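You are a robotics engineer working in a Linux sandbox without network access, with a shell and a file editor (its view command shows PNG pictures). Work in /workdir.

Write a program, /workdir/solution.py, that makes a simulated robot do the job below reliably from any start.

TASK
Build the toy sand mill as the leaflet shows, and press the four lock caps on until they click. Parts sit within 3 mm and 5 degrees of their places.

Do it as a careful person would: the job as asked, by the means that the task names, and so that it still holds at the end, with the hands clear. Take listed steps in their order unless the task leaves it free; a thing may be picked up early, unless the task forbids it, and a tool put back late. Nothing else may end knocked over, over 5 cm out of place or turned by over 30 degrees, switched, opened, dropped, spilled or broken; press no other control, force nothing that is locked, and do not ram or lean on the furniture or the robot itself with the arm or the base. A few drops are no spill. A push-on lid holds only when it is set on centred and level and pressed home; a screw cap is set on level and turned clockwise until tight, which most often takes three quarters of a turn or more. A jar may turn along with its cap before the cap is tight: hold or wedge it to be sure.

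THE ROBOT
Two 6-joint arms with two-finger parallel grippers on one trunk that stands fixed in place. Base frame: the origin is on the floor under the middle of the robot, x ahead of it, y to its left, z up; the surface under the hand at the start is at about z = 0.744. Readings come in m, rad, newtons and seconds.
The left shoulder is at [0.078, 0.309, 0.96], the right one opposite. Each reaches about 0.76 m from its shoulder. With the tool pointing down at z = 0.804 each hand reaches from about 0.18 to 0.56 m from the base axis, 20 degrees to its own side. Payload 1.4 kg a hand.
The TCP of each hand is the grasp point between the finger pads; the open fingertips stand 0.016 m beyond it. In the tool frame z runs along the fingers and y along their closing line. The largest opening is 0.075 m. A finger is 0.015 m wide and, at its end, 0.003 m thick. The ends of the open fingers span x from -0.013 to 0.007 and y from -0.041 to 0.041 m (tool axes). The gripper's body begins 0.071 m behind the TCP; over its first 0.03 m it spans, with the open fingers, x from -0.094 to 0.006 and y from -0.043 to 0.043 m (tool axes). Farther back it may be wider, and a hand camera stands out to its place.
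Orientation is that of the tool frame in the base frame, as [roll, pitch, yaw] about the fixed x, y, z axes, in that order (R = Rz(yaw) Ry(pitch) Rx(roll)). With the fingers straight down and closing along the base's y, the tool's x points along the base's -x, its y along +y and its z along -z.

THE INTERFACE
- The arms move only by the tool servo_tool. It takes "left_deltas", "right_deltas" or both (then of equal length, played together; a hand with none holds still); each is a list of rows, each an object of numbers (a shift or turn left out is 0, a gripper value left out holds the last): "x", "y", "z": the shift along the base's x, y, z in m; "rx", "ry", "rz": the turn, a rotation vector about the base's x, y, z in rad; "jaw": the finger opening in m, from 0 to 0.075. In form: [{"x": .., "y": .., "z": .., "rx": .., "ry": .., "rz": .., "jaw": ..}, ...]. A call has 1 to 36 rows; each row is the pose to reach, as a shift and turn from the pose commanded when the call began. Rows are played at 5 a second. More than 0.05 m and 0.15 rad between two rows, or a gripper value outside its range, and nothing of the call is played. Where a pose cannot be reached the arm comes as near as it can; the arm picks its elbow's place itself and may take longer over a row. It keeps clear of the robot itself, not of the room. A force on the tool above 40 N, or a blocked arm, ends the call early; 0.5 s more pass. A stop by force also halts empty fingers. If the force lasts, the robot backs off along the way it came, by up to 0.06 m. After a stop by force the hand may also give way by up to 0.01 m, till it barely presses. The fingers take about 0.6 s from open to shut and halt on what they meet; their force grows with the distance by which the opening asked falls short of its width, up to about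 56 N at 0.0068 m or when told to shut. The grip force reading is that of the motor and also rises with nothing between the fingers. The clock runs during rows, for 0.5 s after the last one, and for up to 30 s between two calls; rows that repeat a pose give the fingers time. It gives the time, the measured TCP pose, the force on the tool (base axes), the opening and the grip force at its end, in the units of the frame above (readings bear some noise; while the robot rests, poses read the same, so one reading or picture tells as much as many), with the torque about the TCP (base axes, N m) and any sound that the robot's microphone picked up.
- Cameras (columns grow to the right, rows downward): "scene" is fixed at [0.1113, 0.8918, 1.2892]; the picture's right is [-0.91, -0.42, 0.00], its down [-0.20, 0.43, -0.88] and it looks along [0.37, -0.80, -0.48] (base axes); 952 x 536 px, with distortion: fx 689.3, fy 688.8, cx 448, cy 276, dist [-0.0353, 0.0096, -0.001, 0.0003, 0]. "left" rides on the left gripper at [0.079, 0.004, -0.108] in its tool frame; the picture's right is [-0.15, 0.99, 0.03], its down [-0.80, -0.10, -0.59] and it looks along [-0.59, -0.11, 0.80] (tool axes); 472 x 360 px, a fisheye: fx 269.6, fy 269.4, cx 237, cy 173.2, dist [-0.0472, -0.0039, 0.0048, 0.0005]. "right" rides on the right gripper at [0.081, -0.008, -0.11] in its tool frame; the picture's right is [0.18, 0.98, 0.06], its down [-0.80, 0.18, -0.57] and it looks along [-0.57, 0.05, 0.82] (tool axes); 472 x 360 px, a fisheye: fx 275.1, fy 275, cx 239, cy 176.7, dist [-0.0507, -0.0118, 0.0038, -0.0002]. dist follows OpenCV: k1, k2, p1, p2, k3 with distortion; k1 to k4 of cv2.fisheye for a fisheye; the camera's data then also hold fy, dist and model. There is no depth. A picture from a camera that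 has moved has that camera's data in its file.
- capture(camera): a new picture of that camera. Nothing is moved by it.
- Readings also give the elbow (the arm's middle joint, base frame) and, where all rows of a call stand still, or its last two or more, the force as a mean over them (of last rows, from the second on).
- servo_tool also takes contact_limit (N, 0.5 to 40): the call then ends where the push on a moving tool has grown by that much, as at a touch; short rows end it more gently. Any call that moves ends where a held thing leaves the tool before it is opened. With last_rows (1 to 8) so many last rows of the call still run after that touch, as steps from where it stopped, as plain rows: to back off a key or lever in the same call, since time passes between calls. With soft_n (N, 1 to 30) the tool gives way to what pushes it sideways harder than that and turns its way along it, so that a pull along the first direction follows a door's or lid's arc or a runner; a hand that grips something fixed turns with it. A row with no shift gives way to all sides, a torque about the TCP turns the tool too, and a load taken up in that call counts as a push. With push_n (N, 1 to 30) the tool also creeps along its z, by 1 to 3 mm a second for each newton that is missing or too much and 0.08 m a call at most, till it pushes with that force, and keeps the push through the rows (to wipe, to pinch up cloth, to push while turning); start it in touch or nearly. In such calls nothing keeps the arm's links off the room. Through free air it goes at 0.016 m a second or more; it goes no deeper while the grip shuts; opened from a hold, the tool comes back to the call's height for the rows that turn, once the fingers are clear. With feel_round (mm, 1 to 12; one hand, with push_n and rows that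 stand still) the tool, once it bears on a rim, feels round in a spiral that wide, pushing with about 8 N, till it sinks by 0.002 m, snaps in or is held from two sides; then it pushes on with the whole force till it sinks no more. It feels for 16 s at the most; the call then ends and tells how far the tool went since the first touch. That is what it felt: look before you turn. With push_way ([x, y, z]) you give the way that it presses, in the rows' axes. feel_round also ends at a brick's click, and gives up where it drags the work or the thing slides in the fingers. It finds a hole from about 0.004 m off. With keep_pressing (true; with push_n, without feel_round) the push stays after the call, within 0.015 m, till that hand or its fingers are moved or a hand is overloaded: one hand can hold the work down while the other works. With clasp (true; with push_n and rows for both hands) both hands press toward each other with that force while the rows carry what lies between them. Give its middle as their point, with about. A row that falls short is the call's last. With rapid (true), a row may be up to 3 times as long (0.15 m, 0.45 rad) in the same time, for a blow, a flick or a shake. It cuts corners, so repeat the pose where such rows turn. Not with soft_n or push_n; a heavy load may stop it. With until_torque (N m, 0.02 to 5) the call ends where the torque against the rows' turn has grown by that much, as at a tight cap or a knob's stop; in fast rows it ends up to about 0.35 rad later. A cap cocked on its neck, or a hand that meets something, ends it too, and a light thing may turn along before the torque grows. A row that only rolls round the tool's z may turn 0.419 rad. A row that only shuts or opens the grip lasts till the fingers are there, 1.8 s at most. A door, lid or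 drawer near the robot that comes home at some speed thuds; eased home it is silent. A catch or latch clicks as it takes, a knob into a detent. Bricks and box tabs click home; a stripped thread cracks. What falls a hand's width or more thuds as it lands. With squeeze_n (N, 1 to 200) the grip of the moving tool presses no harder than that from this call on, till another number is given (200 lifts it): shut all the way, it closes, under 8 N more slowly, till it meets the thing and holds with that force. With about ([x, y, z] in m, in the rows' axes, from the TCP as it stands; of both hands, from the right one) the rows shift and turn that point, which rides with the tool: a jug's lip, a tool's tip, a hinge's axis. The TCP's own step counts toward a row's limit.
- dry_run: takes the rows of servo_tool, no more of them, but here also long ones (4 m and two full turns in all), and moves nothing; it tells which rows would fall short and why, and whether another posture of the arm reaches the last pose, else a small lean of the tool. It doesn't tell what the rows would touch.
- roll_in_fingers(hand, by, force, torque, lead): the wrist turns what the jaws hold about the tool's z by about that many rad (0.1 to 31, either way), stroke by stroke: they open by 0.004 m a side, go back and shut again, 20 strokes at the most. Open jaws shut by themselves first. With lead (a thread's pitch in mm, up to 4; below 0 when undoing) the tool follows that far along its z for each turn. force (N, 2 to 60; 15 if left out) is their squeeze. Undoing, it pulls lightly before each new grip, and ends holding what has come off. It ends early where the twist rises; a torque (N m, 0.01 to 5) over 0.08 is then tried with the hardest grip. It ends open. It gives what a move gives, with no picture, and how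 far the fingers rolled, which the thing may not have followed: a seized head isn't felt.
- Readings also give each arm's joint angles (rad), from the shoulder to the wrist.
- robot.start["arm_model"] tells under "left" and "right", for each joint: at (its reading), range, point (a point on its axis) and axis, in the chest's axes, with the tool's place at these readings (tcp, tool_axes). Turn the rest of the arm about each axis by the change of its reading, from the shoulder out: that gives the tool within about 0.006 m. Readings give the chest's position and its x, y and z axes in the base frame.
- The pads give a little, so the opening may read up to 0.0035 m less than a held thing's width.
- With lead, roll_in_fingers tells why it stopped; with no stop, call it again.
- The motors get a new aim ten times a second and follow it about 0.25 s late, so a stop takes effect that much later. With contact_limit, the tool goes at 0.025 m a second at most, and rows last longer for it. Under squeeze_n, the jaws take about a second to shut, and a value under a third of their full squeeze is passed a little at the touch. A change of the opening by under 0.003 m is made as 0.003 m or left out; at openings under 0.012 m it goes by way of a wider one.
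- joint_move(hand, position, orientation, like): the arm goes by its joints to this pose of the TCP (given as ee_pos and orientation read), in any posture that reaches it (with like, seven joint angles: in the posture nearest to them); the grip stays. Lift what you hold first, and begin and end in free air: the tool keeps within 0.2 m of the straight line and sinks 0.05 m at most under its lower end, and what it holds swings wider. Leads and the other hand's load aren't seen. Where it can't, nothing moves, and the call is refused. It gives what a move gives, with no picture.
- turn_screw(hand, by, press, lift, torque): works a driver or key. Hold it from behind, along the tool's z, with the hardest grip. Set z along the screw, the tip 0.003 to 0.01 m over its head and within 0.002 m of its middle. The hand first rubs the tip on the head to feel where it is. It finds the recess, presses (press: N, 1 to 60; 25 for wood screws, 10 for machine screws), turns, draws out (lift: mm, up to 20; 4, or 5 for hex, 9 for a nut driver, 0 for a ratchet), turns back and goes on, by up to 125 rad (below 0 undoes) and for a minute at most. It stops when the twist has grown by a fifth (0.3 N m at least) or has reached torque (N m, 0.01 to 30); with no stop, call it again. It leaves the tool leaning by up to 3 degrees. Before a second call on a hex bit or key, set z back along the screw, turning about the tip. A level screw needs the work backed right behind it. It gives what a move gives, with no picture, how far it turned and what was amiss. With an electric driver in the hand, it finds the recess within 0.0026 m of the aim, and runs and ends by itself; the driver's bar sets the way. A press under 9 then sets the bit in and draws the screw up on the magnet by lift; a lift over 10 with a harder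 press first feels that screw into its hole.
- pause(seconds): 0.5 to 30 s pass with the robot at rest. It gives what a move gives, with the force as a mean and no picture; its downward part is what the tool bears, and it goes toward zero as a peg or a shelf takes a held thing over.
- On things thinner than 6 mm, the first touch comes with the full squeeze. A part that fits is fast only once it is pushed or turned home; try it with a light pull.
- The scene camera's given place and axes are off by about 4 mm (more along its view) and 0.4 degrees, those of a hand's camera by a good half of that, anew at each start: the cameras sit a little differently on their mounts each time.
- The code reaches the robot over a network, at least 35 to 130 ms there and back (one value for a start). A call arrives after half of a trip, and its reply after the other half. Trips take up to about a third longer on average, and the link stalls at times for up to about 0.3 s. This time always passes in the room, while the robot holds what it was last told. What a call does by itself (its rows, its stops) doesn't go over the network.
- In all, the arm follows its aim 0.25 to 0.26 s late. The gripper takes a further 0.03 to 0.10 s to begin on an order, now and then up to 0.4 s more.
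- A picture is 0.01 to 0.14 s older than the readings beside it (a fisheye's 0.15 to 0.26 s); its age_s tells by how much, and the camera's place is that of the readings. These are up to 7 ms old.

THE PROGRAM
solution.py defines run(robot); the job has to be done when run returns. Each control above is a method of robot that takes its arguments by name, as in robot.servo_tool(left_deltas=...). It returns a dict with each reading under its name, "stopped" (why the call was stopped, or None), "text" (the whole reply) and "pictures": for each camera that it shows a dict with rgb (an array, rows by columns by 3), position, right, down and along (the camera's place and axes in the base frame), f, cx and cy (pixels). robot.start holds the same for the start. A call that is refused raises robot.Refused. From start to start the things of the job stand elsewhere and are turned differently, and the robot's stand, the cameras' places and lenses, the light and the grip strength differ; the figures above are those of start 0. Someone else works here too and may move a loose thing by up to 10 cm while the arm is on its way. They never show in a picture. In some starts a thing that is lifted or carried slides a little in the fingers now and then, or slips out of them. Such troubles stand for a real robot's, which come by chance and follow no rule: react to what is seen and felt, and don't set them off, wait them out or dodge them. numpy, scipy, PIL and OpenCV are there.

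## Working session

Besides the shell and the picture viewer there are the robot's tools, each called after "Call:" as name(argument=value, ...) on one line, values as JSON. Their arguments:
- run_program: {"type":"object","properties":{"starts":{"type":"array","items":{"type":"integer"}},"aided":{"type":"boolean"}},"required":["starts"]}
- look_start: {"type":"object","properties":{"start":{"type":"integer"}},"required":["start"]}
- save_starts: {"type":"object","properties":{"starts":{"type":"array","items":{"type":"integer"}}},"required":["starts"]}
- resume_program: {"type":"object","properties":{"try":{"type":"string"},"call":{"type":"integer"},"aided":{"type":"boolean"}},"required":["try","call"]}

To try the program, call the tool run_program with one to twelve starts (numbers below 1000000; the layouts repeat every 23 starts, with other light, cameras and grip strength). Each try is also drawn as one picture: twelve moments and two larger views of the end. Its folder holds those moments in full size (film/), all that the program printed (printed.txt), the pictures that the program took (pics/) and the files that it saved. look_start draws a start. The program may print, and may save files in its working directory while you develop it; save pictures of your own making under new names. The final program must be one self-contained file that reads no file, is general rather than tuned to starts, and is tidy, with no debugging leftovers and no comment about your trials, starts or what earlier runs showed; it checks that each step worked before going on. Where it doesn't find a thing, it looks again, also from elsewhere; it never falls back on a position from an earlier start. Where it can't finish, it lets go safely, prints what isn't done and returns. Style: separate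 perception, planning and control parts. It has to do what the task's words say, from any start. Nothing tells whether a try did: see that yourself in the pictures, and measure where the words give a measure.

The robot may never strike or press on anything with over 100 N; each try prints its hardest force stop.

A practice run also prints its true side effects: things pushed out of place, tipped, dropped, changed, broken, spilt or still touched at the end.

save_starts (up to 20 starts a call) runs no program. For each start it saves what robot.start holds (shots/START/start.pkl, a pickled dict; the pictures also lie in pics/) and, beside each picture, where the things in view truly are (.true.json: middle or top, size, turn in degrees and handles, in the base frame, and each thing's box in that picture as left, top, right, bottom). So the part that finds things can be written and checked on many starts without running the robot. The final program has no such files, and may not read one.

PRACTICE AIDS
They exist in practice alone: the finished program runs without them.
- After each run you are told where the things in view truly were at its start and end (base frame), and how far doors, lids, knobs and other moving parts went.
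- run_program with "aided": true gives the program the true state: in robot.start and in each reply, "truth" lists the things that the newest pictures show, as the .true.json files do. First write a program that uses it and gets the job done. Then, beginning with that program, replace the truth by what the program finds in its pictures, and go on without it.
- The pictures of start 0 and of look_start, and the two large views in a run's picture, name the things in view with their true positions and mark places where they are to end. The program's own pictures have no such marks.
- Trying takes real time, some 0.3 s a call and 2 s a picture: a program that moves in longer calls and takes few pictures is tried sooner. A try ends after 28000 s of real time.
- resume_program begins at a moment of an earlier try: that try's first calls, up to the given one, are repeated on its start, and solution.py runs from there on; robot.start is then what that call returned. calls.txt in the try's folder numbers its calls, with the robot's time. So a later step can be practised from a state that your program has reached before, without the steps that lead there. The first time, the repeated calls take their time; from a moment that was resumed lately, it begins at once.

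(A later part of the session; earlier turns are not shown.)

```bash
cd /workdir && python3 - <<'E'
import cv2, numpy as np
d='runs/054_start255/pics/'
rows=[]
for a in (['279_scene','291_scene'],['295_scene','298_scene'],['304_scene','314_scene']):
    rows.append(np.hstack([cv2.resize(cv2.imread(d+n+'.png'),(800,450)) for n in a]))
rows.append(np.hstack([cv2.resize(cv2.imread(d+n+'.png'),(400,305)) for n in ['283_left','290_left','297_left','308_left']]))
cv2.imwrite('v/s255.jpg',np.vstack(rows))
E
sed -n '2113,2452p' solution.py
```

```text
# Control: moving soft, sticky arms
# ======================================================================================

class Setback(Exception):
    """Something didn't go as planned."""


class Arm:
    """Moves one arm. Each joint's command leads it by the lag that its friction causes, which is learnt."""

    STIFFNESS = np.array([80.0, 80.0, 80.0, 10.0, 10.0, 10.0])
    LAG_PER_TORQUE = np.array([0, 2.1, 2.1, 5, 5, 0]) * 0.001
    SCATTER = np.array([2, 2.4, 3.2, 3.1, 3.1, 2.7]) * 0.001

    def __init__(self, rig, hand):
        self.rig, self.hand, self.model = rig, hand, rig.world.arms[hand]
        self.kin, start = self.model.kin, rig.robot.start
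        self.commanded, self.joints = read_pose(start, hand), self.kin.joints(start)
        self.friction, self.bias, self.lessons = np.array([8, 6, 8, 13, 14, 14]) * 0.001, np.zeros(6), np.zeros(6)
        self.way, self.stuck, self.gripping = np.zeros(6), np.zeros(6), False
        self.read(start)

    def read(self, reply):
        """Take in a reply. A stop of either arm leaves both commanded to where they are."""
        if reply.get("stopped"):
            self.commanded = read_pose(reply, self.hand)
        joints = self.kin.joints(reply)
        travel = joints - self.joints
        self.way = np.clip(self.way + np.sign(travel) * np.maximum(np.abs(travel) - 0.001, 0) / 0.002, -1, 1)
        self.joints, self.gap = joints, reply[self.hand + "_finger_gap"]
        self.force = np.array(reply.get(self.hand + "_mean force") or reply[self.hand + "_force"])
        return Posture(joints, self.way, self.gap, self.gripping)

    @property
    def tool(self):
        return self.model.tool(self.joints, self.way).T

    def lead(self, q, way):
        return self.bias + way * (self.friction + self.LAG_PER_TORQUE * np.abs(self.model.weight_torques(q)))

    @property
    def overstretched(self):
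        """Whether the elbow has come to straight or beyond, from where it would bend the wrong way."""
        return self.joints[2] + self.kin.FORE_BEND < 0.03

    def play(self, aims, jaw=None):
        """Command these joint angles in turn."""
        poses, last = [self.commanded], self.kin.inverse(self.commanded)
        for aim in map(self.kin.limited, aims):
            step = difference(self.kin.forward(aim), poses[-1])
            count = int(max(np.linalg.norm(step[:3]) / 0.044, np.linalg.norm(step[3:]) / 0.135)) + 1
            poses += [self.kin.forward(q) for q in np.linspace(last, aim, count + 1)[1:]]
            last = aim
        for first in range(1, len(poses), 36):
            batch = poses[first:first + 36]
            rows = [dict(zip(("x", "y", "z", "rx", "ry", "rz"), difference(T, self.commanded).tolist())) for T in batch]
            if jaw is not None and not self.gripping:
                rows = [dict(row, jaw=float(min(jaw, WIDEST))) for row in rows]
            reply = self.rig.robot.servo_tool(**{self.hand + "_deltas": rows})
            self.commanded = batch[-1]
            clicked = self.rig.read(reply)
            if reply["stopped"] and not clicked:
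                raise Setback(reply["stopped"])
            if "out of reach" in reply["text"]:
                reached = self.kin.forward(self.joints + self.lead(self.joints, self.way))
                if apart(reached, self.commanded) > 0.004:
                    self.commanded = reached
                    raise Setback(f"the {self.hand} arm falls short")
            if self.overstretched:
                raise Setback(f"the {self.hand} arm is overstretched")

    def jump(self, q):
        """Go through free air to the pose of these joint angles, whatever was commanded before."""
        T = self.kin.forward(q)
        reply = self.rig.robot.joint_move(hand=self.hand, position=T[:3, 3].tolist(), like=self.kin.readings(q),
                                          orientation=Rotation.from_matrix(T[:3, :3]).as_euler("xyz").tolist())
        self.commanded = T
        self.rig.read(reply)

    def unlock(self):
        """Raise the straight arm and lower its hand in steps, till that has drawn the elbow to its proper side."""
        for pitch in np.arange(0.1, 1.5, 0.12):
            q = np.r_[self.joints[0], 0.9, 0.02 - self.kin.FORE_BEND, pitch, self.joints[4:]]
            self.jump(q)
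            if self.joints[2] > q[2] + 0.06:
                break
        self.jump(q + 0.6 * self.kin.FOLD)
        if self.overstretched:
            raise Setback(f"the {self.hand} elbow doesn't bend")

    def follow(self, path, jaw=None, free=True):
        """Take the joints along these angles. A move through free air teaches the friction."""
        aims, way, turned_at, last = [], np.zeros(6), self.joints, self.joints
        for q in path:
            new_way = np.where(np.abs(q - last) > 1e-5, np.sign(q - last), way)
            turned_at, way = np.where(new_way != way, last, turned_at), new_way
            aims += [last + 0.8 * self.lead(last, way)] * (not aims) + [q + self.lead(q, way)]
            last = q
        begin = self.joints
        self.play(aims[:-1] + [aims[-1] + self.stuck * (self.stuck * way > 0)] * 2, jaw)
        still = free * (np.abs(last - begin) > 0.001) * (np.abs(self.joints - begin) < 0.4 * np.abs(last - begin))
        self.stuck = still * way * np.clip(self.stuck * way + 0.6 * self.SCATTER, 0.6 * self.SCATTER, 0.008)
        taught = free * (np.abs(last - turned_at) > 0.012)
        self.lessons += taught
        lesson = taught * np.clip(last - self.joints, -0.01, 0.01) * np.maximum(1 / (self.lessons + 3), 0.1)
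        self.bias, self.friction = self.bias + lesson, self.friction + 0.7 * lesson * way

    def travel_to(self, q, jaw=None):
        """Go to these joint angles over everything, and ease in at the end."""
        path = [self.joints] + route(self.rig.world, self.hand, q, max(self.gap, jaw or 0))
        first = [path[0] + share * (path[1] - path[0]) for share in (0.15, 0.45)] * (len(path) > 2)
        self.follow(first + path[1:-1] + [q + share * (path[-2] - q) for share in (0.45, 0.15, 0)], jaw)

    def travel(self, T, jaw=None):
        self.travel_to(self.model.joints_for(T), jaw)

    def bearing(self, q, force, focus):
        """How far the commands have to lead the joints for a point on the tool to press down with this force."""
        return -force * self.kin.jacobian(self.model.corrected(q, self.way)[0], focus)[2] / self.STIFFNESS

    def yielding(self, focus):
        """How far a point on the tool gives way for each newton that pushes it up."""
        return -self.kin.jacobian(self.joints, focus)[:3] @ self.bearing(self.joints, 1.0, focus)

    def glide(self, T, pace=0.008, free=True, force=0.0):
        """Go straight and slowly to a near pose; with a force, the fingertips press down on the way."""
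        start, step = self.tool, difference(T, self.tool)
        count = int(max(np.linalg.norm(step[:3]) / pace, np.linalg.norm(step[3:]) / 0.04)) + 2
        path = [self.model.joints_for(moved(start, step * share)) for share in np.linspace(0, 1, count + 1)]
        end = self.model.joints_for(T, np.sign(path[-1] - path[-2]))
        blend = np.linspace(self.joints - path[0], end - path[-1], count + 1)
        self.follow([q + self.bearing(q, force, TIP_LENGTH * MM * EZ) for q in (path + blend)[1:]], free=free)

    def miss(self, T, focus):
        """Shift of a point on the tool, and turn, that are still needed to reach a pose."""
        return difference(T @ pose(focus), self.tool @ pose(focus))

    def nudge(self, T, focus, weights, free=True):
        """A small, exact move. Every joint that moves adds scatter, so only the joints that pay are used."""
        error, best = self.miss(T, focus), (np.inf, None)
        J = self.kin.jacobian(self.joints, focus) * weights[:, None]
        noise = (J ** 2).sum(0) * self.SCATTER ** 2
        for used in map(np.array, itertools.product((0, 1), repeat=6)):
            solve = np.linalg.solve((J * used).T @ (J * used) + 1e-5 * np.eye(6), (J * used).T)
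            rest = J @ solve @ (error * weights) - error * weights
            if used.any():
                best = min(best, (rest @ rest + noise @ used, solve), key=lambda b: b[0])
        start, q = self.kin.forward(self.joints) @ pose(focus), self.joints
        for _ in range(3):
            q = q + best[1] @ (difference(moved(start, error), self.kin.forward(q) @ pose(focus)) * weights)
        if self.kin.slack(q) < 0.03 or np.abs(q - self.joints).max() > 0.3:
            q = self.model.joints_for(T)
        self.follow(np.linspace(self.joints, q, int(np.linalg.norm(error[:3]) / 0.004) + 3)[1:], free=free)

    def settle(self, T, focus, weights, tolerance, free=True):
        """Nudge until the weighted miss is within the tolerance."""
        for _ in range(4):
            if np.linalg.norm(self.miss(T, focus) * weights) < tolerance:
                break
            self.nudge(T, focus, weights, free)

    def press(self, force, focus, sink):
        """Press down through a point on the tool, and ease off. The force is plumb once that has sunk this far."""
        q = self.kin.inverse(shifted(self.kin.forward(self.joints), -sink * EZ))
        twists = np.outer([0.25, 0.5, 0.75, 1, 1, 1, 1, 0.6, 0.3, 0.1], self.bearing(q, force, focus))
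        self.play([q + twist + self.lead(q, 0.7 * np.tanh(twist / 0.01)) for twist in twists])

    def grip(self):
        try:
            self.play([self.joints + self.bias] * 5, 0.0)
        finally:
            self.gripping = True

    def open(self, opening):
        self.gripping = False
        self.play([self.joints + self.bias] * 3, opening)


class Rig:
    """The robot's arms and cameras, tied to the world model."""

    def __init__(self, robot):
        self.robot, self.world, self.clicks = robot, World(robot.start), 0
        self.arms = {hand: Arm(self, hand) for hand in HANDS}
        self.read(robot.start)
        self.first_pictures = [Picture(hand, robot.start["pictures"][hand], self.world.postures) for hand in HANDS]

    def read(self, reply):
        """Take in a reply. Tells whether something clicked home."""
        self.world.advance({hand: arm.read(reply) for hand, arm in self.arms.items()})
        clicked = any(sound in str(reply.get("heard")) for sound in ("click", "snap"))
        self.clicks += clicked
        return clicked

    def snap(self, camera):
        return Picture(camera, self.robot.capture(camera=camera)["pictures"][camera], self.world.postures)


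# ======================================================================================
# The job: looking around
# ======================================================================================

class Scout:
    """Takes the cameras where they are needed, with one arm over the table at a time."""

    # Azimuth toward the robot's middle, reach, tilt and height of the tool.
    SURVEY = ((0.1, 0.26, 0.1, 0.24), (0.75, 0.28, 0.15, 0.24), (0.65, 0.42, 0.6, 0.24), (0.1, 0.4, 0.6, 0.24),
              (-0.5, 0.38, 0.5, 0.24))
    SEARCH = [(azimuth, reach, tilt, 0.29) for azimuth in (-1.0, -0.45, 0.1, 0.65, 1.1)
              for reach, tilt in ((0.22, 0.2), (0.44, 0.65))][:-1]
    PARKED = (-1.8, 0.185, 0.25, 0.3)
    FEWEST_EDGES = 12

    def __init__(self, rig):
        self.rig, self.world = rig, rig.world
        self.parked, self.absences = set(), collections.Counter()

    def lookout(self, hand, azimuth, reach, tilt, height):
        yaw = rot(EZ * azimuth * (-1 if hand == "left" else 1))
        position = self.rig.arms[hand].kin.origin * [1, 1, 0] + yaw @ [reach, 0, self.world.table_height + height]
        return pose(position, yaw @ rot(EY * (math.pi - tilt)))

    def go(self, hand, lookout):
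        arm = self.rig.arms[hand]
        arm.travel_to(arm.kin.inverse(self.lookout(hand, *lookout)), WIDEST)

    def park(self, hand):
        if hand not in self.parked:
            self.go(hand, self.PARKED)
            self.parked.add(hand)

    def take_arm(self, hand):
        self.park(HANDS[hand == "left"])
        self.parked.discard(hand)
        return self.rig.arms[hand]

    def snap_from(self, hand, lookout):
        self.take_arm(hand)
        self.go(hand, lookout)
        return self.rig.snap(hand)

    def near_views(self, spot, distance, openly):
        """A hand's picture of a spot and one of the scene; then the same from another side."""
        for hand, T in viewpoints(self.world, spot, distance, self.parked, openly):
            self.take_arm(hand).travel(T, WIDEST)
            yield [self.rig.snap(hand), self.rig.snap("scene")]

    def survey(self):
        """Map the parts and calibrate the arms. Gives the spots of the table top."""
        world, rig = self.world, self.rig
        pictures = list(rig.first_pictures)
        for lookouts in (self.SURVEY, self.SEARCH):
            pictures += [self.snap_from(hand, lookout) for hand in HANDS for lookout in lookouts]
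            self.park(HANDS[-1])
            pictures.insert(0, rig.snap("scene"))
            make_map(world, pictures)
            if world.base.known:
                return Finder(world, pictures).table_top()
        raise Setback("the mill base isn't to be seen")

    def watch(self, cameras, parts):
        """Update the world from new pictures, and make sure that these parts are there."""
        pictures = [self.rig.snap(camera) for camera in cameras]
        lost = next(track(self.world, pictures, parts), None)
        for part, (count, share) in pictures[0].matches.items():
            if part.holder is None and not part.built and count >= 20:
                self.absences[part] = (self.absences[part] + 1) * (share < 0.15)
                part.known = self.absences[part] < 2
        if lost is not None:
            lost.known = False
            raise Setback(f"the {NAMES[lost.kind]} isn't where it was")

    def review(self, parts):
        """Look from two sides at where these parts were last. Gives those that aren't there."""
        world, verdicts = self.world, {part: [None if part.known else False] for part in parts}
        watched = [part for part in parts if part is world.base or not part.known]
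        for part in watched:
            part.known = True
        spots = np.array([world.where(part)[:3, 3] for part in parts])
        for pictures in self.near_views((spots.mean(0) + spots[spots[:, 2].argmax()]) / 2 + 0.01 * EZ, 0.15, False):
            list(track(world, pictures, watched))
            for part in parts:
                verdicts[part].append(shown(pictures, part))
        return [part for part in parts if False in verdicts[part] and True not in verdicts[part]]

    def examine(self, part, distance, pictures):
        """Look for a part near where it is supposed to be, however it lies. Adds to the pictures."""
        world, silhouettes = self.world, []
        near = [picture for pair in self.near_views(world.middle(part), distance, True) for picture in pair]
        pictures += near
        part.known = False
        for picture in near:
            world.observe(picture)
            silhouettes.append(Silhouette(world, picture, part, 0.12, 170))
        finder = Finder(world, near or pictures, self.FEWEST_EDGES)
        T = best_pose(finder.lying_matches(part, 1.0) + finder.tumbled_matches(part, silhouettes), 0.62)
        if T is not None:
            world.discover(part, T)
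            for picture in near:
                world.observe(picture, [part])

    def spy(self, part, pictures, ruled_out):
        """Look for a part on the table in pictures from afar, away from some spots."""
        matches = Finder(self.world, pictures, self.FEWEST_EDGES).lying_matches(part, 0.9)
        T = best_pose([match for match in matches
                       if all(np.linalg.norm(match.T[:3, 3] - spot) > 0.05 for spot in ruled_out)], 0.55)
        if T is not None:
            self.world.discover(part, T)

    def search(self, part):
        """Look for a lost part where it last was, on the mill, and then from ever more places.
        What is found is looked at closely."""
        world, pictures, ruled_out = self.world, [self.rig.snap("scene")], []
        world.observe(pictures[0])
        last, lookouts, self.absences[part] = world.where(part), list(itertools.product(HANDS, self.SEARCH)), 0

        def detour(hand, lookout):
            aim = apply(self.lookout(hand, *lookout), [-0.05, 0, 0.3])
            return np.linalg.norm((aim - last[:3, 3])[:2]) + 0.15 * (hand in self.parked)

        self.examine(part, 0.13, pictures)
        if not part.known and world.base.known:
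            world.suppose(part, pose(np.mean([world.middle(other) for other in world.known() if other.built], 0)))
            self.examine(part, 0.16, pictures)
        while lookouts:
            if not part.known and len(ruled_out) < 5:
                self.spy(part, pictures, ruled_out)
            if part.known:
                ruled_out.append(world.where(part)[:3, 3])
                self.examine(part, 0.04 + 1.3 * part.shape.radius, pictures)
            if part.known:
                part.faint = apart(world.where(part), last) < 0.004
                return
            world.suppose(part, last)
            lookouts.sort(key=lambda choice: -detour(*choice))
            pictures.append(self.snap_from(*lookouts.pop()))
            world.observe(pictures[-1])


# ======================================================================================
```

View /workdir/v/s255.jpg

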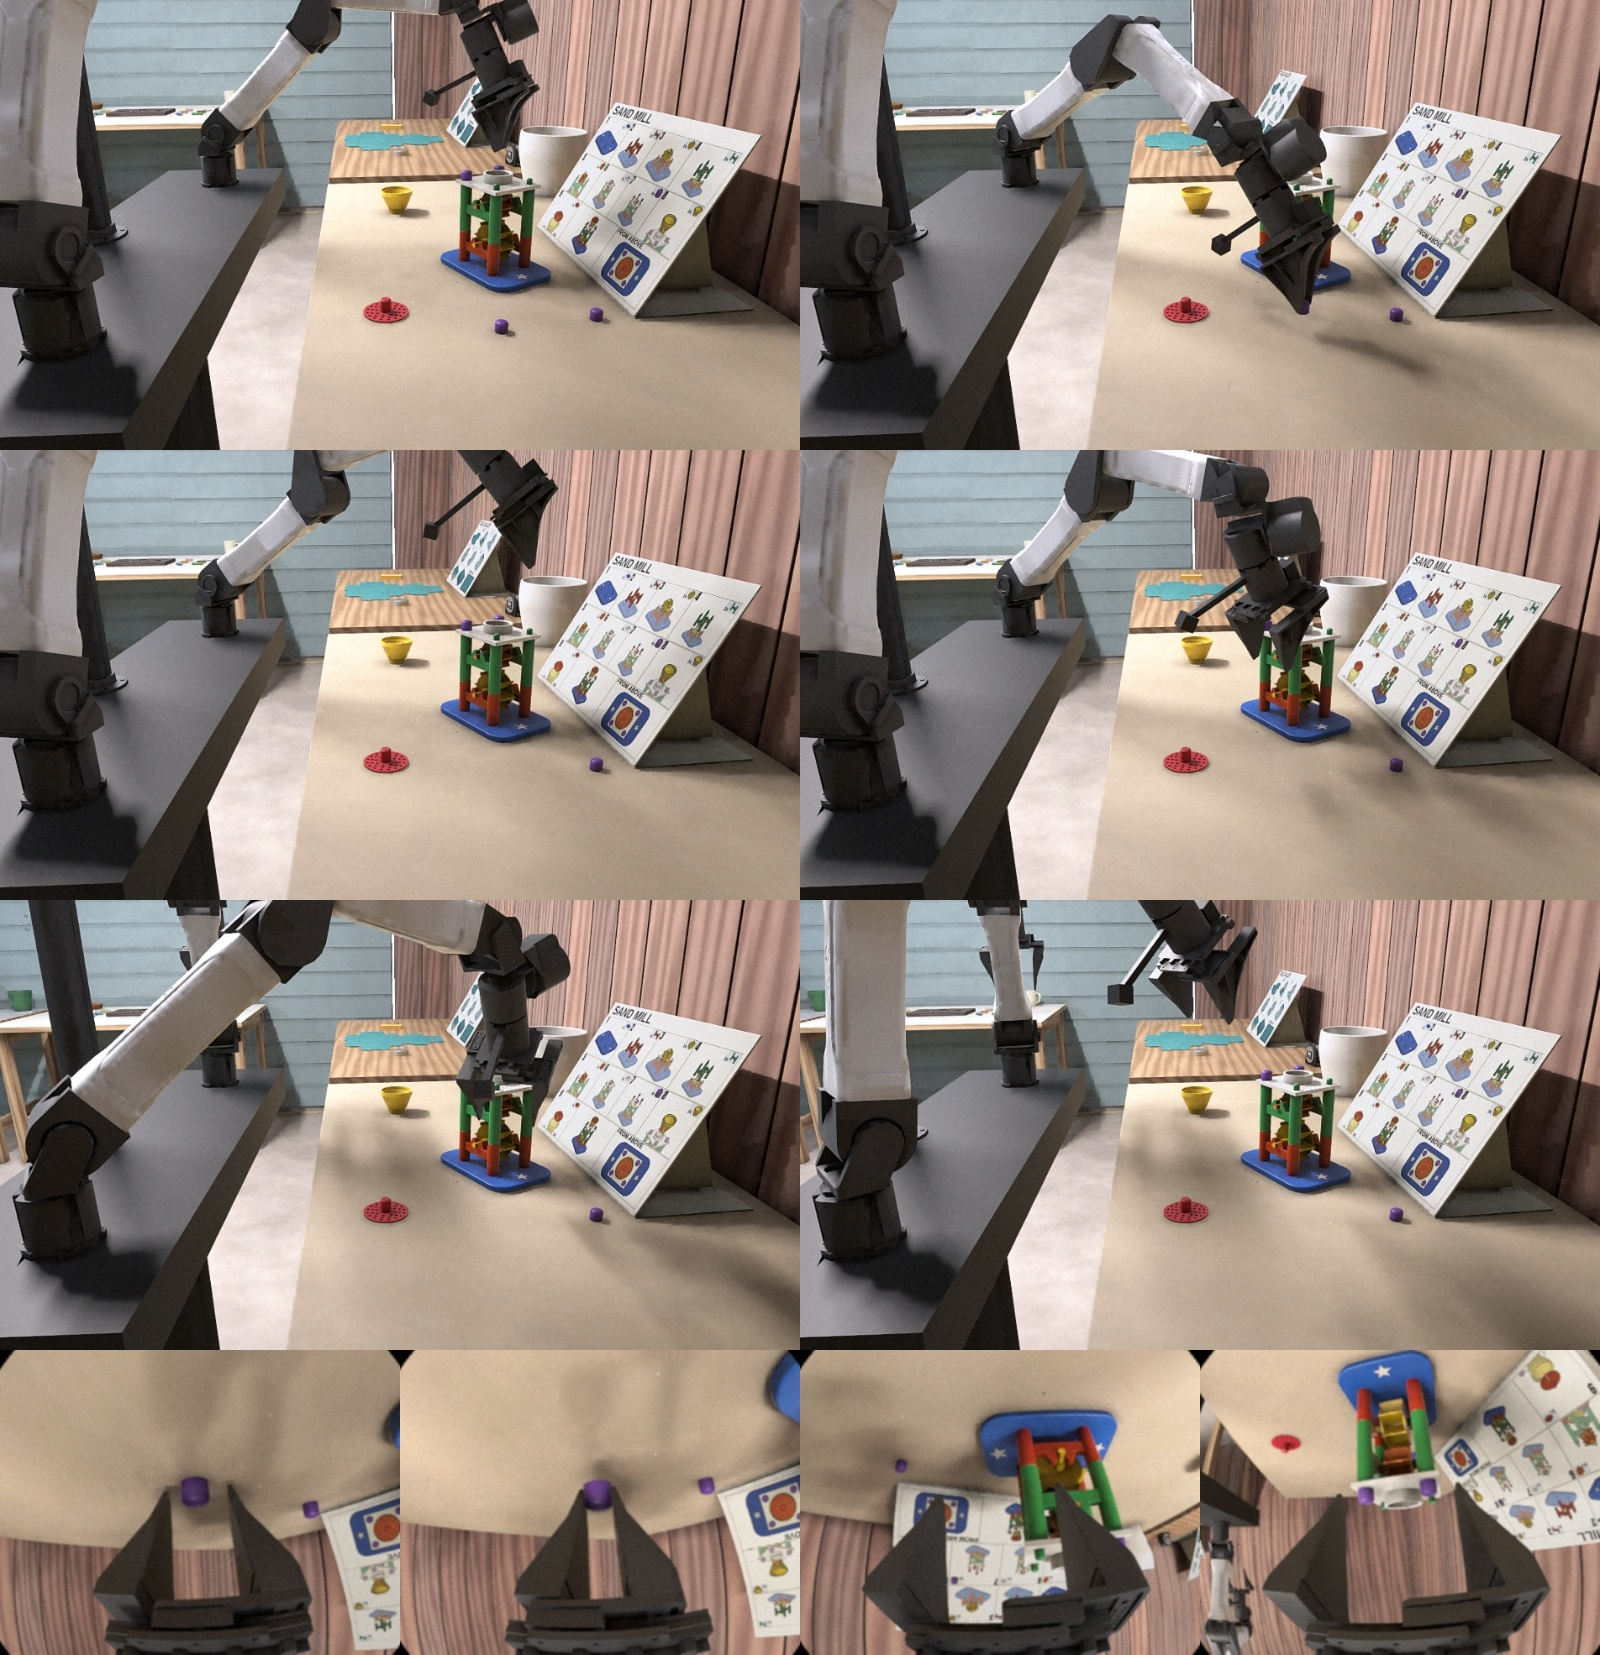

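Call:
run_program(starts=[262,263,264,265,266,267,268,269,270,271,272])

```text
start 262: the program ran to its end; ended at 550 s after 305 calls; force stops 0; side effects: none; picture: runs/055_start262/film.png
truly, at the start (base frame, m): mill base middle [0.503, 0.052, 0.753], turned 11.0 degrees; short side frame middle [0.649, 0.346, 0.775], turned 77.0 degrees; short side frame middle [0.316, 0.229, 0.775], turned -105.0 degrees; big paddle wheel middle [0.363, -0.165, 0.774], turned 160.0 degrees; tall side frame middle [0.473, 0.321, 0.789], turned -89.0 degrees; tall side frame middle [0.6, 0.386, 0.789], turned 62.0 degrees; small paddle wheel middle [0.548, 0.579, 0.766], turned -178.0 degrees; top deck middle [0.57, -0.244, 0.751], turned -114.0 degrees; sand hopper middle [0.362, 0.531, 0.767], turned 175.0 degrees; hopper sieve middle [0.659, -0.032, 0.752], turned 72.0 degrees; lock cap middle [0.322, -0.264, 0.749], turned 164.0 degrees; lock cap middle [0.483, -0.135, 0.749], turned 13.0 degrees; lock cap middle [0.3, -0.026, 0.749], turned 9.0 degrees; lock cap middle [0.569, -0.158, 0.749], turned 37.0 degrees
truly, at the end (base frame, m): mill base middle [0.504, 0.051, 0.753], turned 12.0 degrees; short side frame middle [0.511, 0.018, 0.786], turned 12.0 degrees; short side frame middle [0.497, 0.085, 0.786], turned -168.0 degrees; big paddle wheel middle [0.505, 0.051, 0.793], turned -168.0 degrees; tall side frame middle [0.497, 0.085, 0.855], turned -168.0 degrees; tall side frame middle [0.511, 0.018, 0.855], turned 12.0 degrees; small paddle wheel middle [0.57, 0.092, 0.777], turned -116.0 degrees; top deck middle [0.57, -0.244, 0.751], turned -114.0 degrees; sand hopper middle [0.362, 0.531, 0.767], turned 175.0 degrees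; hopper sieve middle [0.659, -0.032, 0.752], turned 72.0 degrees; lock cap middle [0.322, -0.264, 0.749], turned 164.0 degrees; lock cap middle [0.483, -0.135, 0.749], turned 13.0 degrees; lock cap middle [0.3, -0.026, 0.749], turned 9.0 degrees
Setback: stopped in row 17 (left hand): the held thing left the tool; the commanded pose is now the measured one
Setback: no way is seen to fit a small paddle wheel
Setback: no way is seen to fit a small paddle wheel
Setback: no way is seen to fit a small paddle wheel
Setback: no way is seen to fit a small paddle wheel
Setback: no way is seen to fit a small paddle wheel
Setback: no way is seen to fit a small paddle wheel
Setback: no way is seen to fit a small paddle wheel
Setback: no way is seen to fit a small paddle wheel
Setback: no way is seen to fit a small paddle wheel
Not fitted: small paddle wheel, top deck, lock cap, lock cap, lock cap, lock cap, sand hopper, hopper sieve

start 263: the program ran to its end; ended at 742 s after 436 calls; force stops 0; side effects: none; picture: runs/055_start263/film.png
truly, at the start (base frame, m): mill base middle [0.504, 0.019, 0.753], turned -18.0 degrees; short side frame middle [0.5, 0.254, 0.776], turned 91.0 degrees; short side frame middle [0.645, 0.191, 0.776], turned 76.0 degrees; big paddle wheel middle [0.372, 0.337, 0.775], turned 141.0 degrees; tall side frame middle [0.576, 0.432, 0.79], turned 74.0 degrees; tall side frame middle [0.591, 0.272, 0.79], turned -72.0 degrees; small paddle wheel middle [0.433, -0.342, 0.766], turned 67.0 degrees; top deck middle [0.573, -0.141, 0.751], turned -94.0 degrees; sand hopper middle [0.366, -0.27, 0.768], turned -1.0 degrees; hopper sieve middle [0.341, 0.002, 0.752], turned -56.0 degrees; lock cap middle [0.253, -0.341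, 0.749], turned 94.0 degrees; lock cap middle [0.529, -0.307, 0.749], turned 13.0 degrees; lock cap middle [0.4, 0.188, 0.749], turned -124.0 degrees; lock cap middle [0.341, -0.155, 0.749], turned 119.0 degrees
truly, at the end (base frame, m): mill base middle [0.5, 0.022, 0.753], turned -17.0 degrees; short side frame middle [0.49, -0.011, 0.787], turned 163.0 degrees; short side frame middle [0.511, 0.056, 0.787], turned -17.0 degrees; big paddle wheel middle [0.501, 0.023, 0.794], turned 163.0 degrees; tall side frame middle [0.49, -0.011, 0.858], turned -17.0 degrees; tall side frame middle [0.511, 0.056, 0.858], turned -17.0 degrees; small paddle wheel middle [0.501, 0.023, 0.861], turned -17.0 degrees; top deck middle [0.5, 0.023, 0.903], turned -17.0 degrees; sand hopper middle [0.5, 0.023, 0.926], turned -28.0 degrees; hopper sieve middle [0.5, 0.023, 0.958], turned -43.0 degrees; lock cap middle [0.453, 0.001, 0.906], turned 42.0 degrees; lock cap middle [0.527, -0.022, 0.906], turned 42.0 degrees; lock cap middle [0.474, 0.067, 0.906], turned -136.0 degrees; lock cap middle [0.548, 0.044, 0.906], turned 164.0 degrees
The sand mill is built, and all four caps clicked.

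start 264: the program ran to its end; ended at 780 s after 500 calls; force stops 0; side effects: none; picture: runs/055_start264/film.png
truly, at the start (base frame, m): mill base middle [0.573, -0.35, 0.747], turned 10.0 degrees; short side frame middle [0.703, -0.172, 0.769], turned 57.0 degrees; short side frame middle [0.816, -0.24, 0.769], turned -115.0 degrees; big paddle wheel middle [0.743, -0.038, 0.769], turned -169.0 degrees; tall side frame middle [0.482, -0.071, 0.784], turned -1.0 degrees; tall side frame middle [0.657, -0.144, 0.784], turned 53.0 degrees; small paddle wheel middle [0.407, -0.724, 0.76], turned 29.0 degrees; top deck middle [0.465, -0.519, 0.745], turned 108.0 degrees; sand hopper middle [0.35, -0.355, 0.762], turned -115.0 degrees; hopper sieve middle [0.297, -0.49, 0.746], turned -14.0 degrees; lock cap middle [0.469, -0.174, 0.743], turned 92.0 degrees; lock cap middle [0.374, -0.633, 0.743], turned 107.0 degrees; lock cap middle [0.326, -0.201, 0.743], turned 1.0 degrees; lock cap middle [0.416, -0.303, 0.743], turned -138.0 degrees
truly, at the end (base frame, m): mill base middle [0.571, -0.349, 0.747], turned 10.0 degrees; short side frame middle [0.565, -0.315, 0.781], turned 10.0 degrees; short side frame middle [0.578, -0.384, 0.781], turned -170.0 degrees; big paddle wheel middle [0.572, -0.348, 0.787], turned -170.0 degrees; tall side frame middle [0.577, -0.384, 0.851], turned 10.0 degrees; tall side frame middle [0.565, -0.315, 0.851], turned 10.0 degrees; small paddle wheel middle [0.571, -0.35, 0.854], turned 10.0 degrees; top deck middle [0.571, -0.35, 0.895], turned -170.0 degrees; sand hopper middle [0.571, -0.35, 0.919], turned -163.0 degrees; hopper sieve middle [0.571, -0.35, 0.95], turned -62.0 degrees; lock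 cap middle [0.603, -0.309, 0.899], turned 84.0 degrees; lock cap middle [0.615, -0.377, 0.899], turned 155.0 degrees; lock cap middle [0.527, -0.322, 0.899], turned 33.0 degrees
The sand mill is built, and all four caps clicked.

start 265: the program ran to its end; ended at 781 s after 424 calls; force stops 0; side effects: none; picture: runs/055_start265/film.png
truly, at the start (base frame, m): mill base middle [0.381, 0.071, 0.752], turned -166.0 degrees; short side frame middle [0.597, 0.304, 0.775], turned -84.0 degrees; short side frame middle [0.441, 0.301, 0.775], turned 90.0 degrees; big paddle wheel middle [0.603, -0.207, 0.774], turned 140.0 degrees; tall side frame middle [0.54, 0.222, 0.79], turned -169.0 degrees; tall side frame middle [0.543, 0.386, 0.79], turned 108.0 degrees; small paddle wheel middle [0.3, -0.165, 0.765], turned 34.0 degrees; top deck middle [0.429, -0.097, 0.75], turned -178.0 degrees; sand hopper middle [0.351, 0.354, 0.767], turned -125.0 degrees; hopper sieve middle [0.395, -0.276, 0.751], turned -85.0 degrees; lock cap middle [0.445, -0.219, 0.748], turned 146.0 degrees; lock cap middle [0.241, -0.241, 0.748], turned -35.0 degrees; lock cap middle [0.303, -0.245, 0.748], turned 133.0 degrees; lock cap middle [0.55, 0.013, 0.748], turned 34.0 degrees
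truly, at the end (base frame, m): mill base middle [0.381, 0.072, 0.752], turned -166.0 degrees; short side frame middle [0.39, 0.037, 0.787], turned -167.0 degrees; short side frame middle [0.373, 0.106, 0.787], turned 14.0 degrees; big paddle wheel middle [0.382, 0.071, 0.793], turned -166.0 degrees; tall side frame middle [0.373, 0.106, 0.859], turned -166.0 degrees; tall side frame middle [0.39, 0.037, 0.859], turned -167.0 degrees; small paddle wheel middle [0.381, 0.071, 0.862], turned 14.0 degrees; top deck middle [0.381, 0.072, 0.905], turned -166.0 degrees; sand hopper middle [0.382, 0.072, 0.928], turned 166.0 degrees; hopper sieve middle [0.382, 0.071, 0.961], turned 17.0 degrees; lock cap middle [0.411, 0.116, 0.908], turned 59.0 degrees; lock cap middle [0.334, 0.096, 0.908], turned -96.0 degrees; lock cap middle [0.429, 0.046, 0.908], turned 16.0 degrees
Setback: the tall side frame has shifted in the fingers
The sand mill is built, and all four caps clicked.

start 266: the program ran to its end; ended at 600 s after 370 calls; force stops 0; side effects: none; picture: runs/055_start266/film.png
truly, at the start (base frame, m): mill base middle [0.497, 0.311, 0.761], turned -174.0 degrees; short side frame middle [0.336, 0.638, 0.783], turned 11.0 degrees; short side frame middle [0.347, 0.741, 0.783], turned 144.0 degrees; big paddle wheel middle [0.513, -0.019, 0.782], turned 112.0 degrees; tall side frame middle [0.46, 0.465, 0.797], turned -103.0 degrees; tall side frame middle [0.564, 0.501, 0.797], turned -91.0 degrees; small paddle wheel middle [0.313, 0.161, 0.773], turned -15.0 degrees; top deck middle [0.502, 0.143, 0.759], turned 2.0 degrees; sand hopper middle [0.309, 0.353, 0.775], turned -163.0 degrees; hopper sieve middle [0.315, -0.033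, 0.76], turned -140.0 degrees; lock cap middle [0.264, -0.156, 0.756], turned 153.0 degrees; lock cap middle [0.34, 0.261, 0.756], turned 12.0 degrees; lock cap middle [0.265, 0.085, 0.756], turned -75.0 degrees; lock cap middle [0.213, 0.102, 0.756], turned -137.0 degrees
truly, at the end (base frame, m): mill base middle [0.498, 0.311, 0.761], turned -174.0 degrees; short side frame middle [0.495, 0.345, 0.794], turned 6.0 degrees; short side frame middle [0.502, 0.277, 0.794], turned 6.0 degrees; big paddle wheel middle [0.499, 0.31, 0.8], turned -174.0 degrees; tall side frame middle [0.494, 0.345, 0.863], turned -173.0 degrees; tall side frame middle [0.502, 0.277, 0.863], turned -174.0 degrees; small paddle wheel middle [0.498, 0.31, 0.866], turned 6.0 degrees; top deck middle [0.498, 0.311, 0.907], turned 6.0 degrees; sand hopper middle [0.498, 0.31, 0.93], turned 114.0 degrees; hopper sieve middle [0.497, 0.311, 0.962], turned -92.0 degrees; lock cap middle [0.532, 0.349, 0.911], turned -131.0 degrees; lock cap middle [0.464, 0.273, 0.911], turned -20.0 degrees; lock cap middle [0.54, 0.281, 0.911], turned 68.0 degrees; lock cap middle [0.456, 0.34, 0.911], turned 8.0 degrees
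The sand mill is built, and all four caps clicked.

start 267: the program ran to its end; ended at 1038 s after 618 calls; force stops 0; side effects: none; picture: runs/055_start267/film.png
truly, at the start (base frame, m): mill base middle [0.545, 0.191, 0.758], turned -71.0 degrees; short side frame middle [0.656, 0.414, 0.781], turned -74.0 degrees; short side frame middle [0.536, 0.415, 0.781], turned -110.0 degrees; big paddle wheel middle [0.408, 0.533, 0.781], turned -150.0 degrees; tall side frame middle [0.662, 0.249, 0.796], turned 129.0 degrees; tall side frame middle [0.551, 0.581, 0.796], turned 135.0 degrees; small paddle wheel middle [0.386, 0.287, 0.772], turned 56.0 degrees; top deck middle [0.668, 0.05, 0.756], turned -71.0 degrees; sand hopper middle [0.663, -0.16, 0.773], turned -165.0 degrees; hopper sieve middle [0.555, -0.24, 0.757], turned -37.0 degrees; lock cap middle [0.344, 0.161, 0.754], turned 14.0 degrees; lock cap middle [0.494, 0.046, 0.754], turned 125.0 degrees; lock cap middle [0.439, 0.135, 0.754], turned 78.0 degrees; lock cap middle [0.408, -0.02, 0.754], turned -135.0 degrees
truly, at the end (base frame, m): mill base middle [0.544, 0.191, 0.758], turned -71.0 degrees; short side frame middle [0.578, 0.203, 0.793], turned -71.0 degrees; short side frame middle [0.51, 0.18, 0.793], turned 109.0 degrees; big paddle wheel middle [0.544, 0.191, 0.8], turned 108.0 degrees; tall side frame middle [0.578, 0.203, 0.866], turned 109.0 degrees; tall side frame middle [0.51, 0.18, 0.866], turned 108.0 degrees; small paddle wheel middle [0.545, 0.192, 0.869], turned -72.0 degrees; top deck middle [0.544, 0.192, 0.912], turned -72.0 degrees; sand hopper middle [0.544, 0.192, 0.936], turned -100.0 degrees; hopper sieve middle [0.544, 0.192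, 0.969], turned 6.0 degrees; lock cap middle [0.522, 0.142, 0.916], turned 19.0 degrees; lock cap middle [0.497, 0.218, 0.916], turned 159.0 degrees; lock cap middle [0.591, 0.165, 0.916], turned 132.0 degrees; lock cap middle [0.565, 0.241, 0.916], turned -115.0 degrees
Setback: the big paddle wheel isn't where it was
Setback: the small paddle wheel doesn't go in
Setback: the lock cap isn't where it was
The sand mill is built, and all four caps clicked.

start 268: the program ran to its end; ended at 1114 s after 593 calls; force stops 0; side effects: none; picture: runs/055_start268/film.png
truly, at the start (base frame, m): mill base middle [0.488, 0.048, 0.746], turned 157.0 degrees; short side frame middle [0.709, 0.362, 0.768], turned -28.0 degrees; short side frame middle [0.626, 0.188, 0.768], turned -98.0 degrees; big paddle wheel middle [0.549, 0.356, 0.768], turned 54.0 degrees; tall side frame middle [0.492, 0.249, 0.783], turned -95.0 degrees; tall side frame middle [0.755, 0.263, 0.783], turned 150.0 degrees; small paddle wheel middle [0.369, -0.197, 0.759], turned -108.0 degrees; top deck middle [0.559, -0.164, 0.745], turned 122.0 degrees; sand hopper middle [0.723, -0.388, 0.761], turned -144.0 degrees; hopper sieve middle [0.488, -0.367, 0.745], turned 38.0 degrees; lock cap middle [0.693, -0.3, 0.742], turned 155.0 degrees; lock cap middle [0.461, 0.173, 0.742], turned -131.0 degrees; lock cap middle [0.68, 0.072, 0.742], turned 60.0 degrees; lock cap middle [0.397, -0.034, 0.742], turned 118.0 degrees
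truly, at the end (base frame, m): mill base middle [0.488, 0.049, 0.746], turned 157.0 degrees; short side frame middle [0.501, 0.08, 0.78], turned -23.0 degrees; short side frame middle [0.474, 0.018, 0.78], turned 157.0 degrees; big paddle wheel middle [0.488, 0.049, 0.786], turned -23.0 degrees; tall side frame middle [0.474, 0.018, 0.849], turned -23.0 degrees; tall side frame middle [0.501, 0.08, 0.849], turned 157.0 degrees; small paddle wheel middle [0.488, 0.05, 0.851], turned 157.0 degrees; top deck middle [0.488, 0.049, 0.892], turned 157.0 degrees; sand hopper middle [0.488, 0.05, 0.915], turned -88.0 degrees; hopper sieve middle [0.488, 0.05, 0.947], turned 71.0 degrees; lock cap middle [0.536, 0.066, 0.896], turned 37.0 degrees; lock cap middle [0.466, 0.095, 0.896], turned -150.0 degrees; lock cap middle [0.509, 0.003, 0.896], turned 36.0 degrees; lock cap middle [0.439, 0.033, 0.896], turned 137.0 degrees
Setback: stopped in row 13 (right hand): the held thing left the tool; the commanded pose is now the measured one
Setback: the lock cap isn't where it was
The sand mill is built, and all four caps clicked.

start 269: the program ran to its end; ended at 1002 s after 578 calls; force stops 0; side effects: none; picture: runs/055_start269/film.png
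truly, at the start (base frame, m): mill base middle [0.59, -0.016, 0.743], turned -114.0 degrees; short side frame middle [0.439, 0.279, 0.764], turned 5.0 degrees; short side frame middle [0.473, 0.179, 0.764], turned 105.0 degrees; big paddle wheel middle [0.421, -0.126, 0.764], turned 122.0 degrees; tall side frame middle [0.558, 0.363, 0.778], turned 5.0 degrees; tall side frame middle [0.536, 0.202, 0.778], turned -75.0 degrees; small paddle wheel middle [0.443, 0.387, 0.755], turned 113.0 degrees; top deck middle [0.786, -0.198, 0.741], turned 108.0 degrees; sand hopper middle [0.627, -0.297, 0.757], turned 162.0 degrees; hopper sieve middle [0.381, -0.312, 0.742], turned 173.0 degrees; lock cap middle [0.47, -0.193, 0.739], turned -55.0 degrees; lock cap middle [0.622, -0.181, 0.739], turned 30.0 degrees; lock cap middle [0.447, -0.265, 0.739], turned 43.0 degrees; lock cap middle [0.563, -0.337, 0.739], turned -135.0 degrees
truly, at the end (base frame, m): mill base middle [0.556, -0.035, 0.743], turned -135.0 degrees; short side frame middle [0.58, -0.058, 0.775], turned 45.0 degrees; short side frame middle [0.532, -0.011, 0.775], turned -135.0 degrees; big paddle wheel middle [0.557, -0.035, 0.782], turned 45.0 degrees; tall side frame middle [0.58, -0.058, 0.844], turned 45.0 degrees; tall side frame middle [0.532, -0.011, 0.844], turned -135.0 degrees; small paddle wheel middle [0.556, -0.035, 0.846], turned -135.0 degrees; top deck middle [0.556, -0.035, 0.887], turned 45.0 degrees; sand hopper middle [0.556, -0.035, 0.909], turned -176.0 degrees; hopper sieve middle [0.555, -0.035, 0.94], turned 141.0 degrees; lock cap middle [0.558, 0.015, 0.89], turned -36.0 degrees; lock cap middle [0.506, -0.038, 0.89], turned 57.0 degrees; lock cap middle [0.554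, -0.085, 0.89], turned 76.0 degrees; lock cap middle [0.607, -0.032, 0.89], turned -76.0 degrees
Setback: the big paddle wheel has moved
The sand mill is built, and all four caps clicked.

start 270: the program ran to its end; ended at 782 s after 432 calls; force stops 0; side effects: none; picture: runs/055_start270/film.png
truly, at the start (base frame, m): mill base middle [0.476, 0.057, 0.761], turned -162.0 degrees; short side frame middle [0.65, 0.143, 0.782], turned -3.0 degrees; short side frame middle [0.632, 0.206, 0.782], turned 12.0 degrees; big paddle wheel middle [0.476, -0.134, 0.782], turned 117.0 degrees; tall side frame middle [0.441, 0.264, 0.796], turned -118.0 degrees; tall side frame middle [0.623, 0.317, 0.796], turned -48.0 degrees; small paddle wheel middle [0.544, 0.447, 0.773], turned -26.0 degrees; top deck middle [0.666, 0.009, 0.759], turned -43.0 degrees; sand hopper middle [0.649, -0.235, 0.775], turned 5.0 degrees; hopper sieve middle [0.4, -0.371, 0.76], turned -68.0 degrees; lock cap middle [0.371, -0.245, 0.756], turned 31.0 degrees; lock cap middle [0.456, -0.229, 0.756], turned 177.0 degrees; lock cap middle [0.529, -0.391, 0.756], turned 65.0 degrees; lock cap middle [0.759, -0.116, 0.756], turned 163.0 degrees
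truly, at the end (base frame, m): mill base middle [0.474, 0.058, 0.761], turned -163.0 degrees; short side frame middle [0.484, 0.026, 0.793], turned 17.0 degrees; short side frame middle [0.464, 0.091, 0.793], turned 17.0 degrees; big paddle wheel middle [0.474, 0.059, 0.8], turned -162.0 degrees; tall side frame middle [0.464, 0.091, 0.862], turned -163.0 degrees; tall side frame middle [0.484, 0.026, 0.862], turned 17.0 degrees; small paddle wheel middle [0.474, 0.059, 0.865], turned 17.0 degrees; top deck middle [0.473, 0.058, 0.905], turned 17.0 degrees; sand hopper middle [0.473, 0.058, 0.928], turned 42.0 degrees; hopper sieve middle [0.473, 0.059, 0.959], turned 23.0 degrees; lock cap middle [0.5, 0.102, 0.909], turned 110.0 degrees; lock cap middle [0.448, 0.015, 0.909], turned -158.0 degrees; lock cap middle [0.52, 0.037, 0.909], turned 97.0 degrees; lock cap middle [0.428, 0.08, 0.909], turned 164.0 degrees
Setback: the big paddle wheel has moved
The sand mill is built, and all four caps clicked.

start 271: the program ran to its end; ended at 750 s after 430 calls; force stops 0; side effects: none; picture: runs/055_start271/film.png
truly, at the start (base frame, m): mill base middle [0.535, 0.067, 0.748], turned -53.0 degrees; short side frame middle [0.63, 0.296, 0.77], turned 103.0 degrees; short side frame middle [0.491, 0.278, 0.77], turned -112.0 degrees; big paddle wheel middle [0.428, 0.394, 0.77], turned 106.0 degrees; tall side frame middle [0.711, 0.344, 0.784], turned -89.0 degrees; tall side frame middle [0.342, 0.245, 0.784], turned 108.0 degrees; small paddle wheel middle [0.654, -0.259, 0.761], turned -43.0 degrees; top deck middle [0.504, -0.165, 0.747], turned 169.0 degrees; sand hopper middle [0.352, -0.17, 0.762], turned 149.0 degrees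; hopper sieve middle [0.518, -0.324, 0.747], turned 90.0 degrees; lock cap middle [0.398, -0.249, 0.744], turned -148.0 degrees; lock cap middle [0.63, -0.135, 0.744], turned 16.0 degrees; lock cap middle [0.302, 0.087, 0.744], turned 73.0 degrees; lock cap middle [0.398, 0.171, 0.744], turned 110.0 degrees
truly, at the end (base frame, m): mill base middle [0.536, 0.067, 0.748], turned -54.0 degrees; short side frame middle [0.563, 0.087, 0.781], turned 126.0 degrees; short side frame middle [0.508, 0.048, 0.781], turned 126.0 degrees; big paddle wheel middle [0.536, 0.067, 0.787], turned 126.0 degrees; tall side frame middle [0.563, 0.087, 0.849], turned -54.0 degrees; tall side frame middle [0.509, 0.048, 0.849], turned 126.0 degrees; small paddle wheel middle [0.536, 0.068, 0.852], turned 126.0 degrees; top deck middle [0.536, 0.068, 0.893], turned 126.0 degrees; sand hopper middle [0.535, 0.067, 0.915], turned -178.0 degrees; hopper sieve middle [0.535, 0.066, 0.946], turned 127.0 degrees; lock cap middle [0.531, 0.017, 0.896], turned -170.0 degrees; lock cap middle [0.586, 0.057, 0.896], turned 38.0 degrees; lock cap middle [0.541, 0.118, 0.896], turned 99.0 degrees; lock cap middle [0.487, 0.078, 0.896], turned 85.0 degrees
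The sand mill is built, and all four caps clicked.

start 272: the program ran to its end; ended at 933 s after 513 calls; force stops 0; side effects: none; picture: runs/055_start272/film.png
truly, at the start (base frame, m): mill base middle [0.483, 0.114, 0.761], turned -93.0 degrees; short side frame middle [0.494, -0.024, 0.783], turned 164.0 degrees; short side frame middle [0.625, 0.17, 0.783], turned -76.0 degrees; big paddle wheel middle [0.323, 0.204, 0.782], turned -75.0 degrees; tall side frame middle [0.485, 0.287, 0.796], turned -110.0 degrees; tall side frame middle [0.596, 0.372, 0.796], turned -49.0 degrees; small paddle wheel middle [0.708, 0.337, 0.774], turned 114.0 degrees; top deck middle [0.318, 0.044, 0.759], turned -103.0 degrees; sand hopper middle [0.659, -0.211, 0.775], turned -101.0 degrees; hopper sieve middle [0.415, -0.294, 0.76], turned 23.0 degrees; lock cap middle [0.587, -0.075, 0.757], turned -114.0 degrees; lock cap middle [0.584, -0.204, 0.757], turned 75.0 degrees; lock cap middle [0.296, -0.326, 0.757], turned -20.0 degrees; lock cap middle [0.444, -0.227, 0.757], turned 74.0 degrees
truly, at the end (base frame, m): mill base middle [0.483, 0.114, 0.761], turned -93.0 degrees; short side frame middle [0.45, 0.116, 0.794], turned 87.0 degrees; short side frame middle [0.517, 0.112, 0.794], turned -94.0 degrees; big paddle wheel middle [0.484, 0.113, 0.8], turned -93.0 degrees; tall side frame middle [0.45, 0.116, 0.861], turned 87.0 degrees; tall side frame middle [0.517, 0.111, 0.861], turned -94.0 degrees; small paddle wheel middle [0.485, 0.113, 0.864], turned 86.0 degrees; top deck middle [0.484, 0.114, 0.904], turned -93.0 degrees; sand hopper middle [0.484, 0.113, 0.926], turned -5.0 degrees; hopper sieve middle [0.484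, 0.113, 0.957], turned 9.0 degrees; lock cap middle [0.514, 0.074, 0.908], turned -105.0 degrees; lock cap middle [0.519, 0.148, 0.908], turned 159.0 degrees; lock cap middle [0.453, 0.153, 0.908], turned 67.0 degrees; lock cap middle [0.448, 0.079, 0.908], turned 102.0 degrees
Setback: stopped in row 6 (right hand): the held thing left the tool; the commanded pose is now the measured one
The sand mill is built, and all four caps clicked.
```

```bash
cd /workdir; cmp solution.py bak/solution_054.py && cmp solution.py runs/055_start272/solution.py && echo same; cat endpics.py; ls runs/055_start262/pics | grep png | tail -75 | tr '\n' ' '
```

```text
same
import sys,glob,cv2,numpy as np
rows=[]
for a in sys.argv[1:]:
    d=glob.glob('runs/'+a)[0]
    fs=sorted([f for f in glob.glob(d+'/pics/*.png') if 'scene' not in f],key=lambda f:int(f.split('/')[-1].split('_')[0]))[-2:]
    ims=[cv2.imread(f) for f in fs]
    for im,f in zip(ims,fs): cv2.putText(im,f[5:],(30,20),0,.45,(0,255,255),1)
    while len(ims)<2: ims.append(np.zeros((360,472,3),np.uint8))
    rows.append(np.vstack(ims))
cv2.imwrite('v/ends.jpg',np.hstack(rows))
218_scene.png 220_left.png 221_scene.png 222_scene.png 224_left.png 225_scene.png 227_left.png 228_scene.png 230_left.png 231_scene.png 233_left.png 234_scene.png 235_scene.png 237_left.png 238_scene.png 240_left.png 241_scene.png 243_left.png 244_scene.png 246_left.png 247_scene.png 248_scene.png 250_left.png 251_scene.png 253_left.png 254_scene.png 256_left.png 257_scene.png 259_left.png 260_scene.png 261_scene.png 263_left.png 264_scene.png 266_left.png 267_scene.png 269_left.png 270_scene.png 272_left.png 273_scene.png 274_scene.png 276_left.png 277_scene.png 279_left.png 280_scene.png 282_left.png 283_scene.png 285_left.png 286_scene.png 287_scene.png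 289_left.png 290_scene.png 292_left.png 293_scene.png 295_left.png 296_scene.png 298_left.png 299_scene.png 300_scene.png 302_left.png 303_scene.png 305_left.png 306_scene.png 308_left.png 309_scene.png 311_left.png 312_scene.png 313_scene.png 315_left.png 316_scene.png 318_left.png 319_scene.png 321_left.png 322_scene.png 324_left.png 325_scene.png 
```

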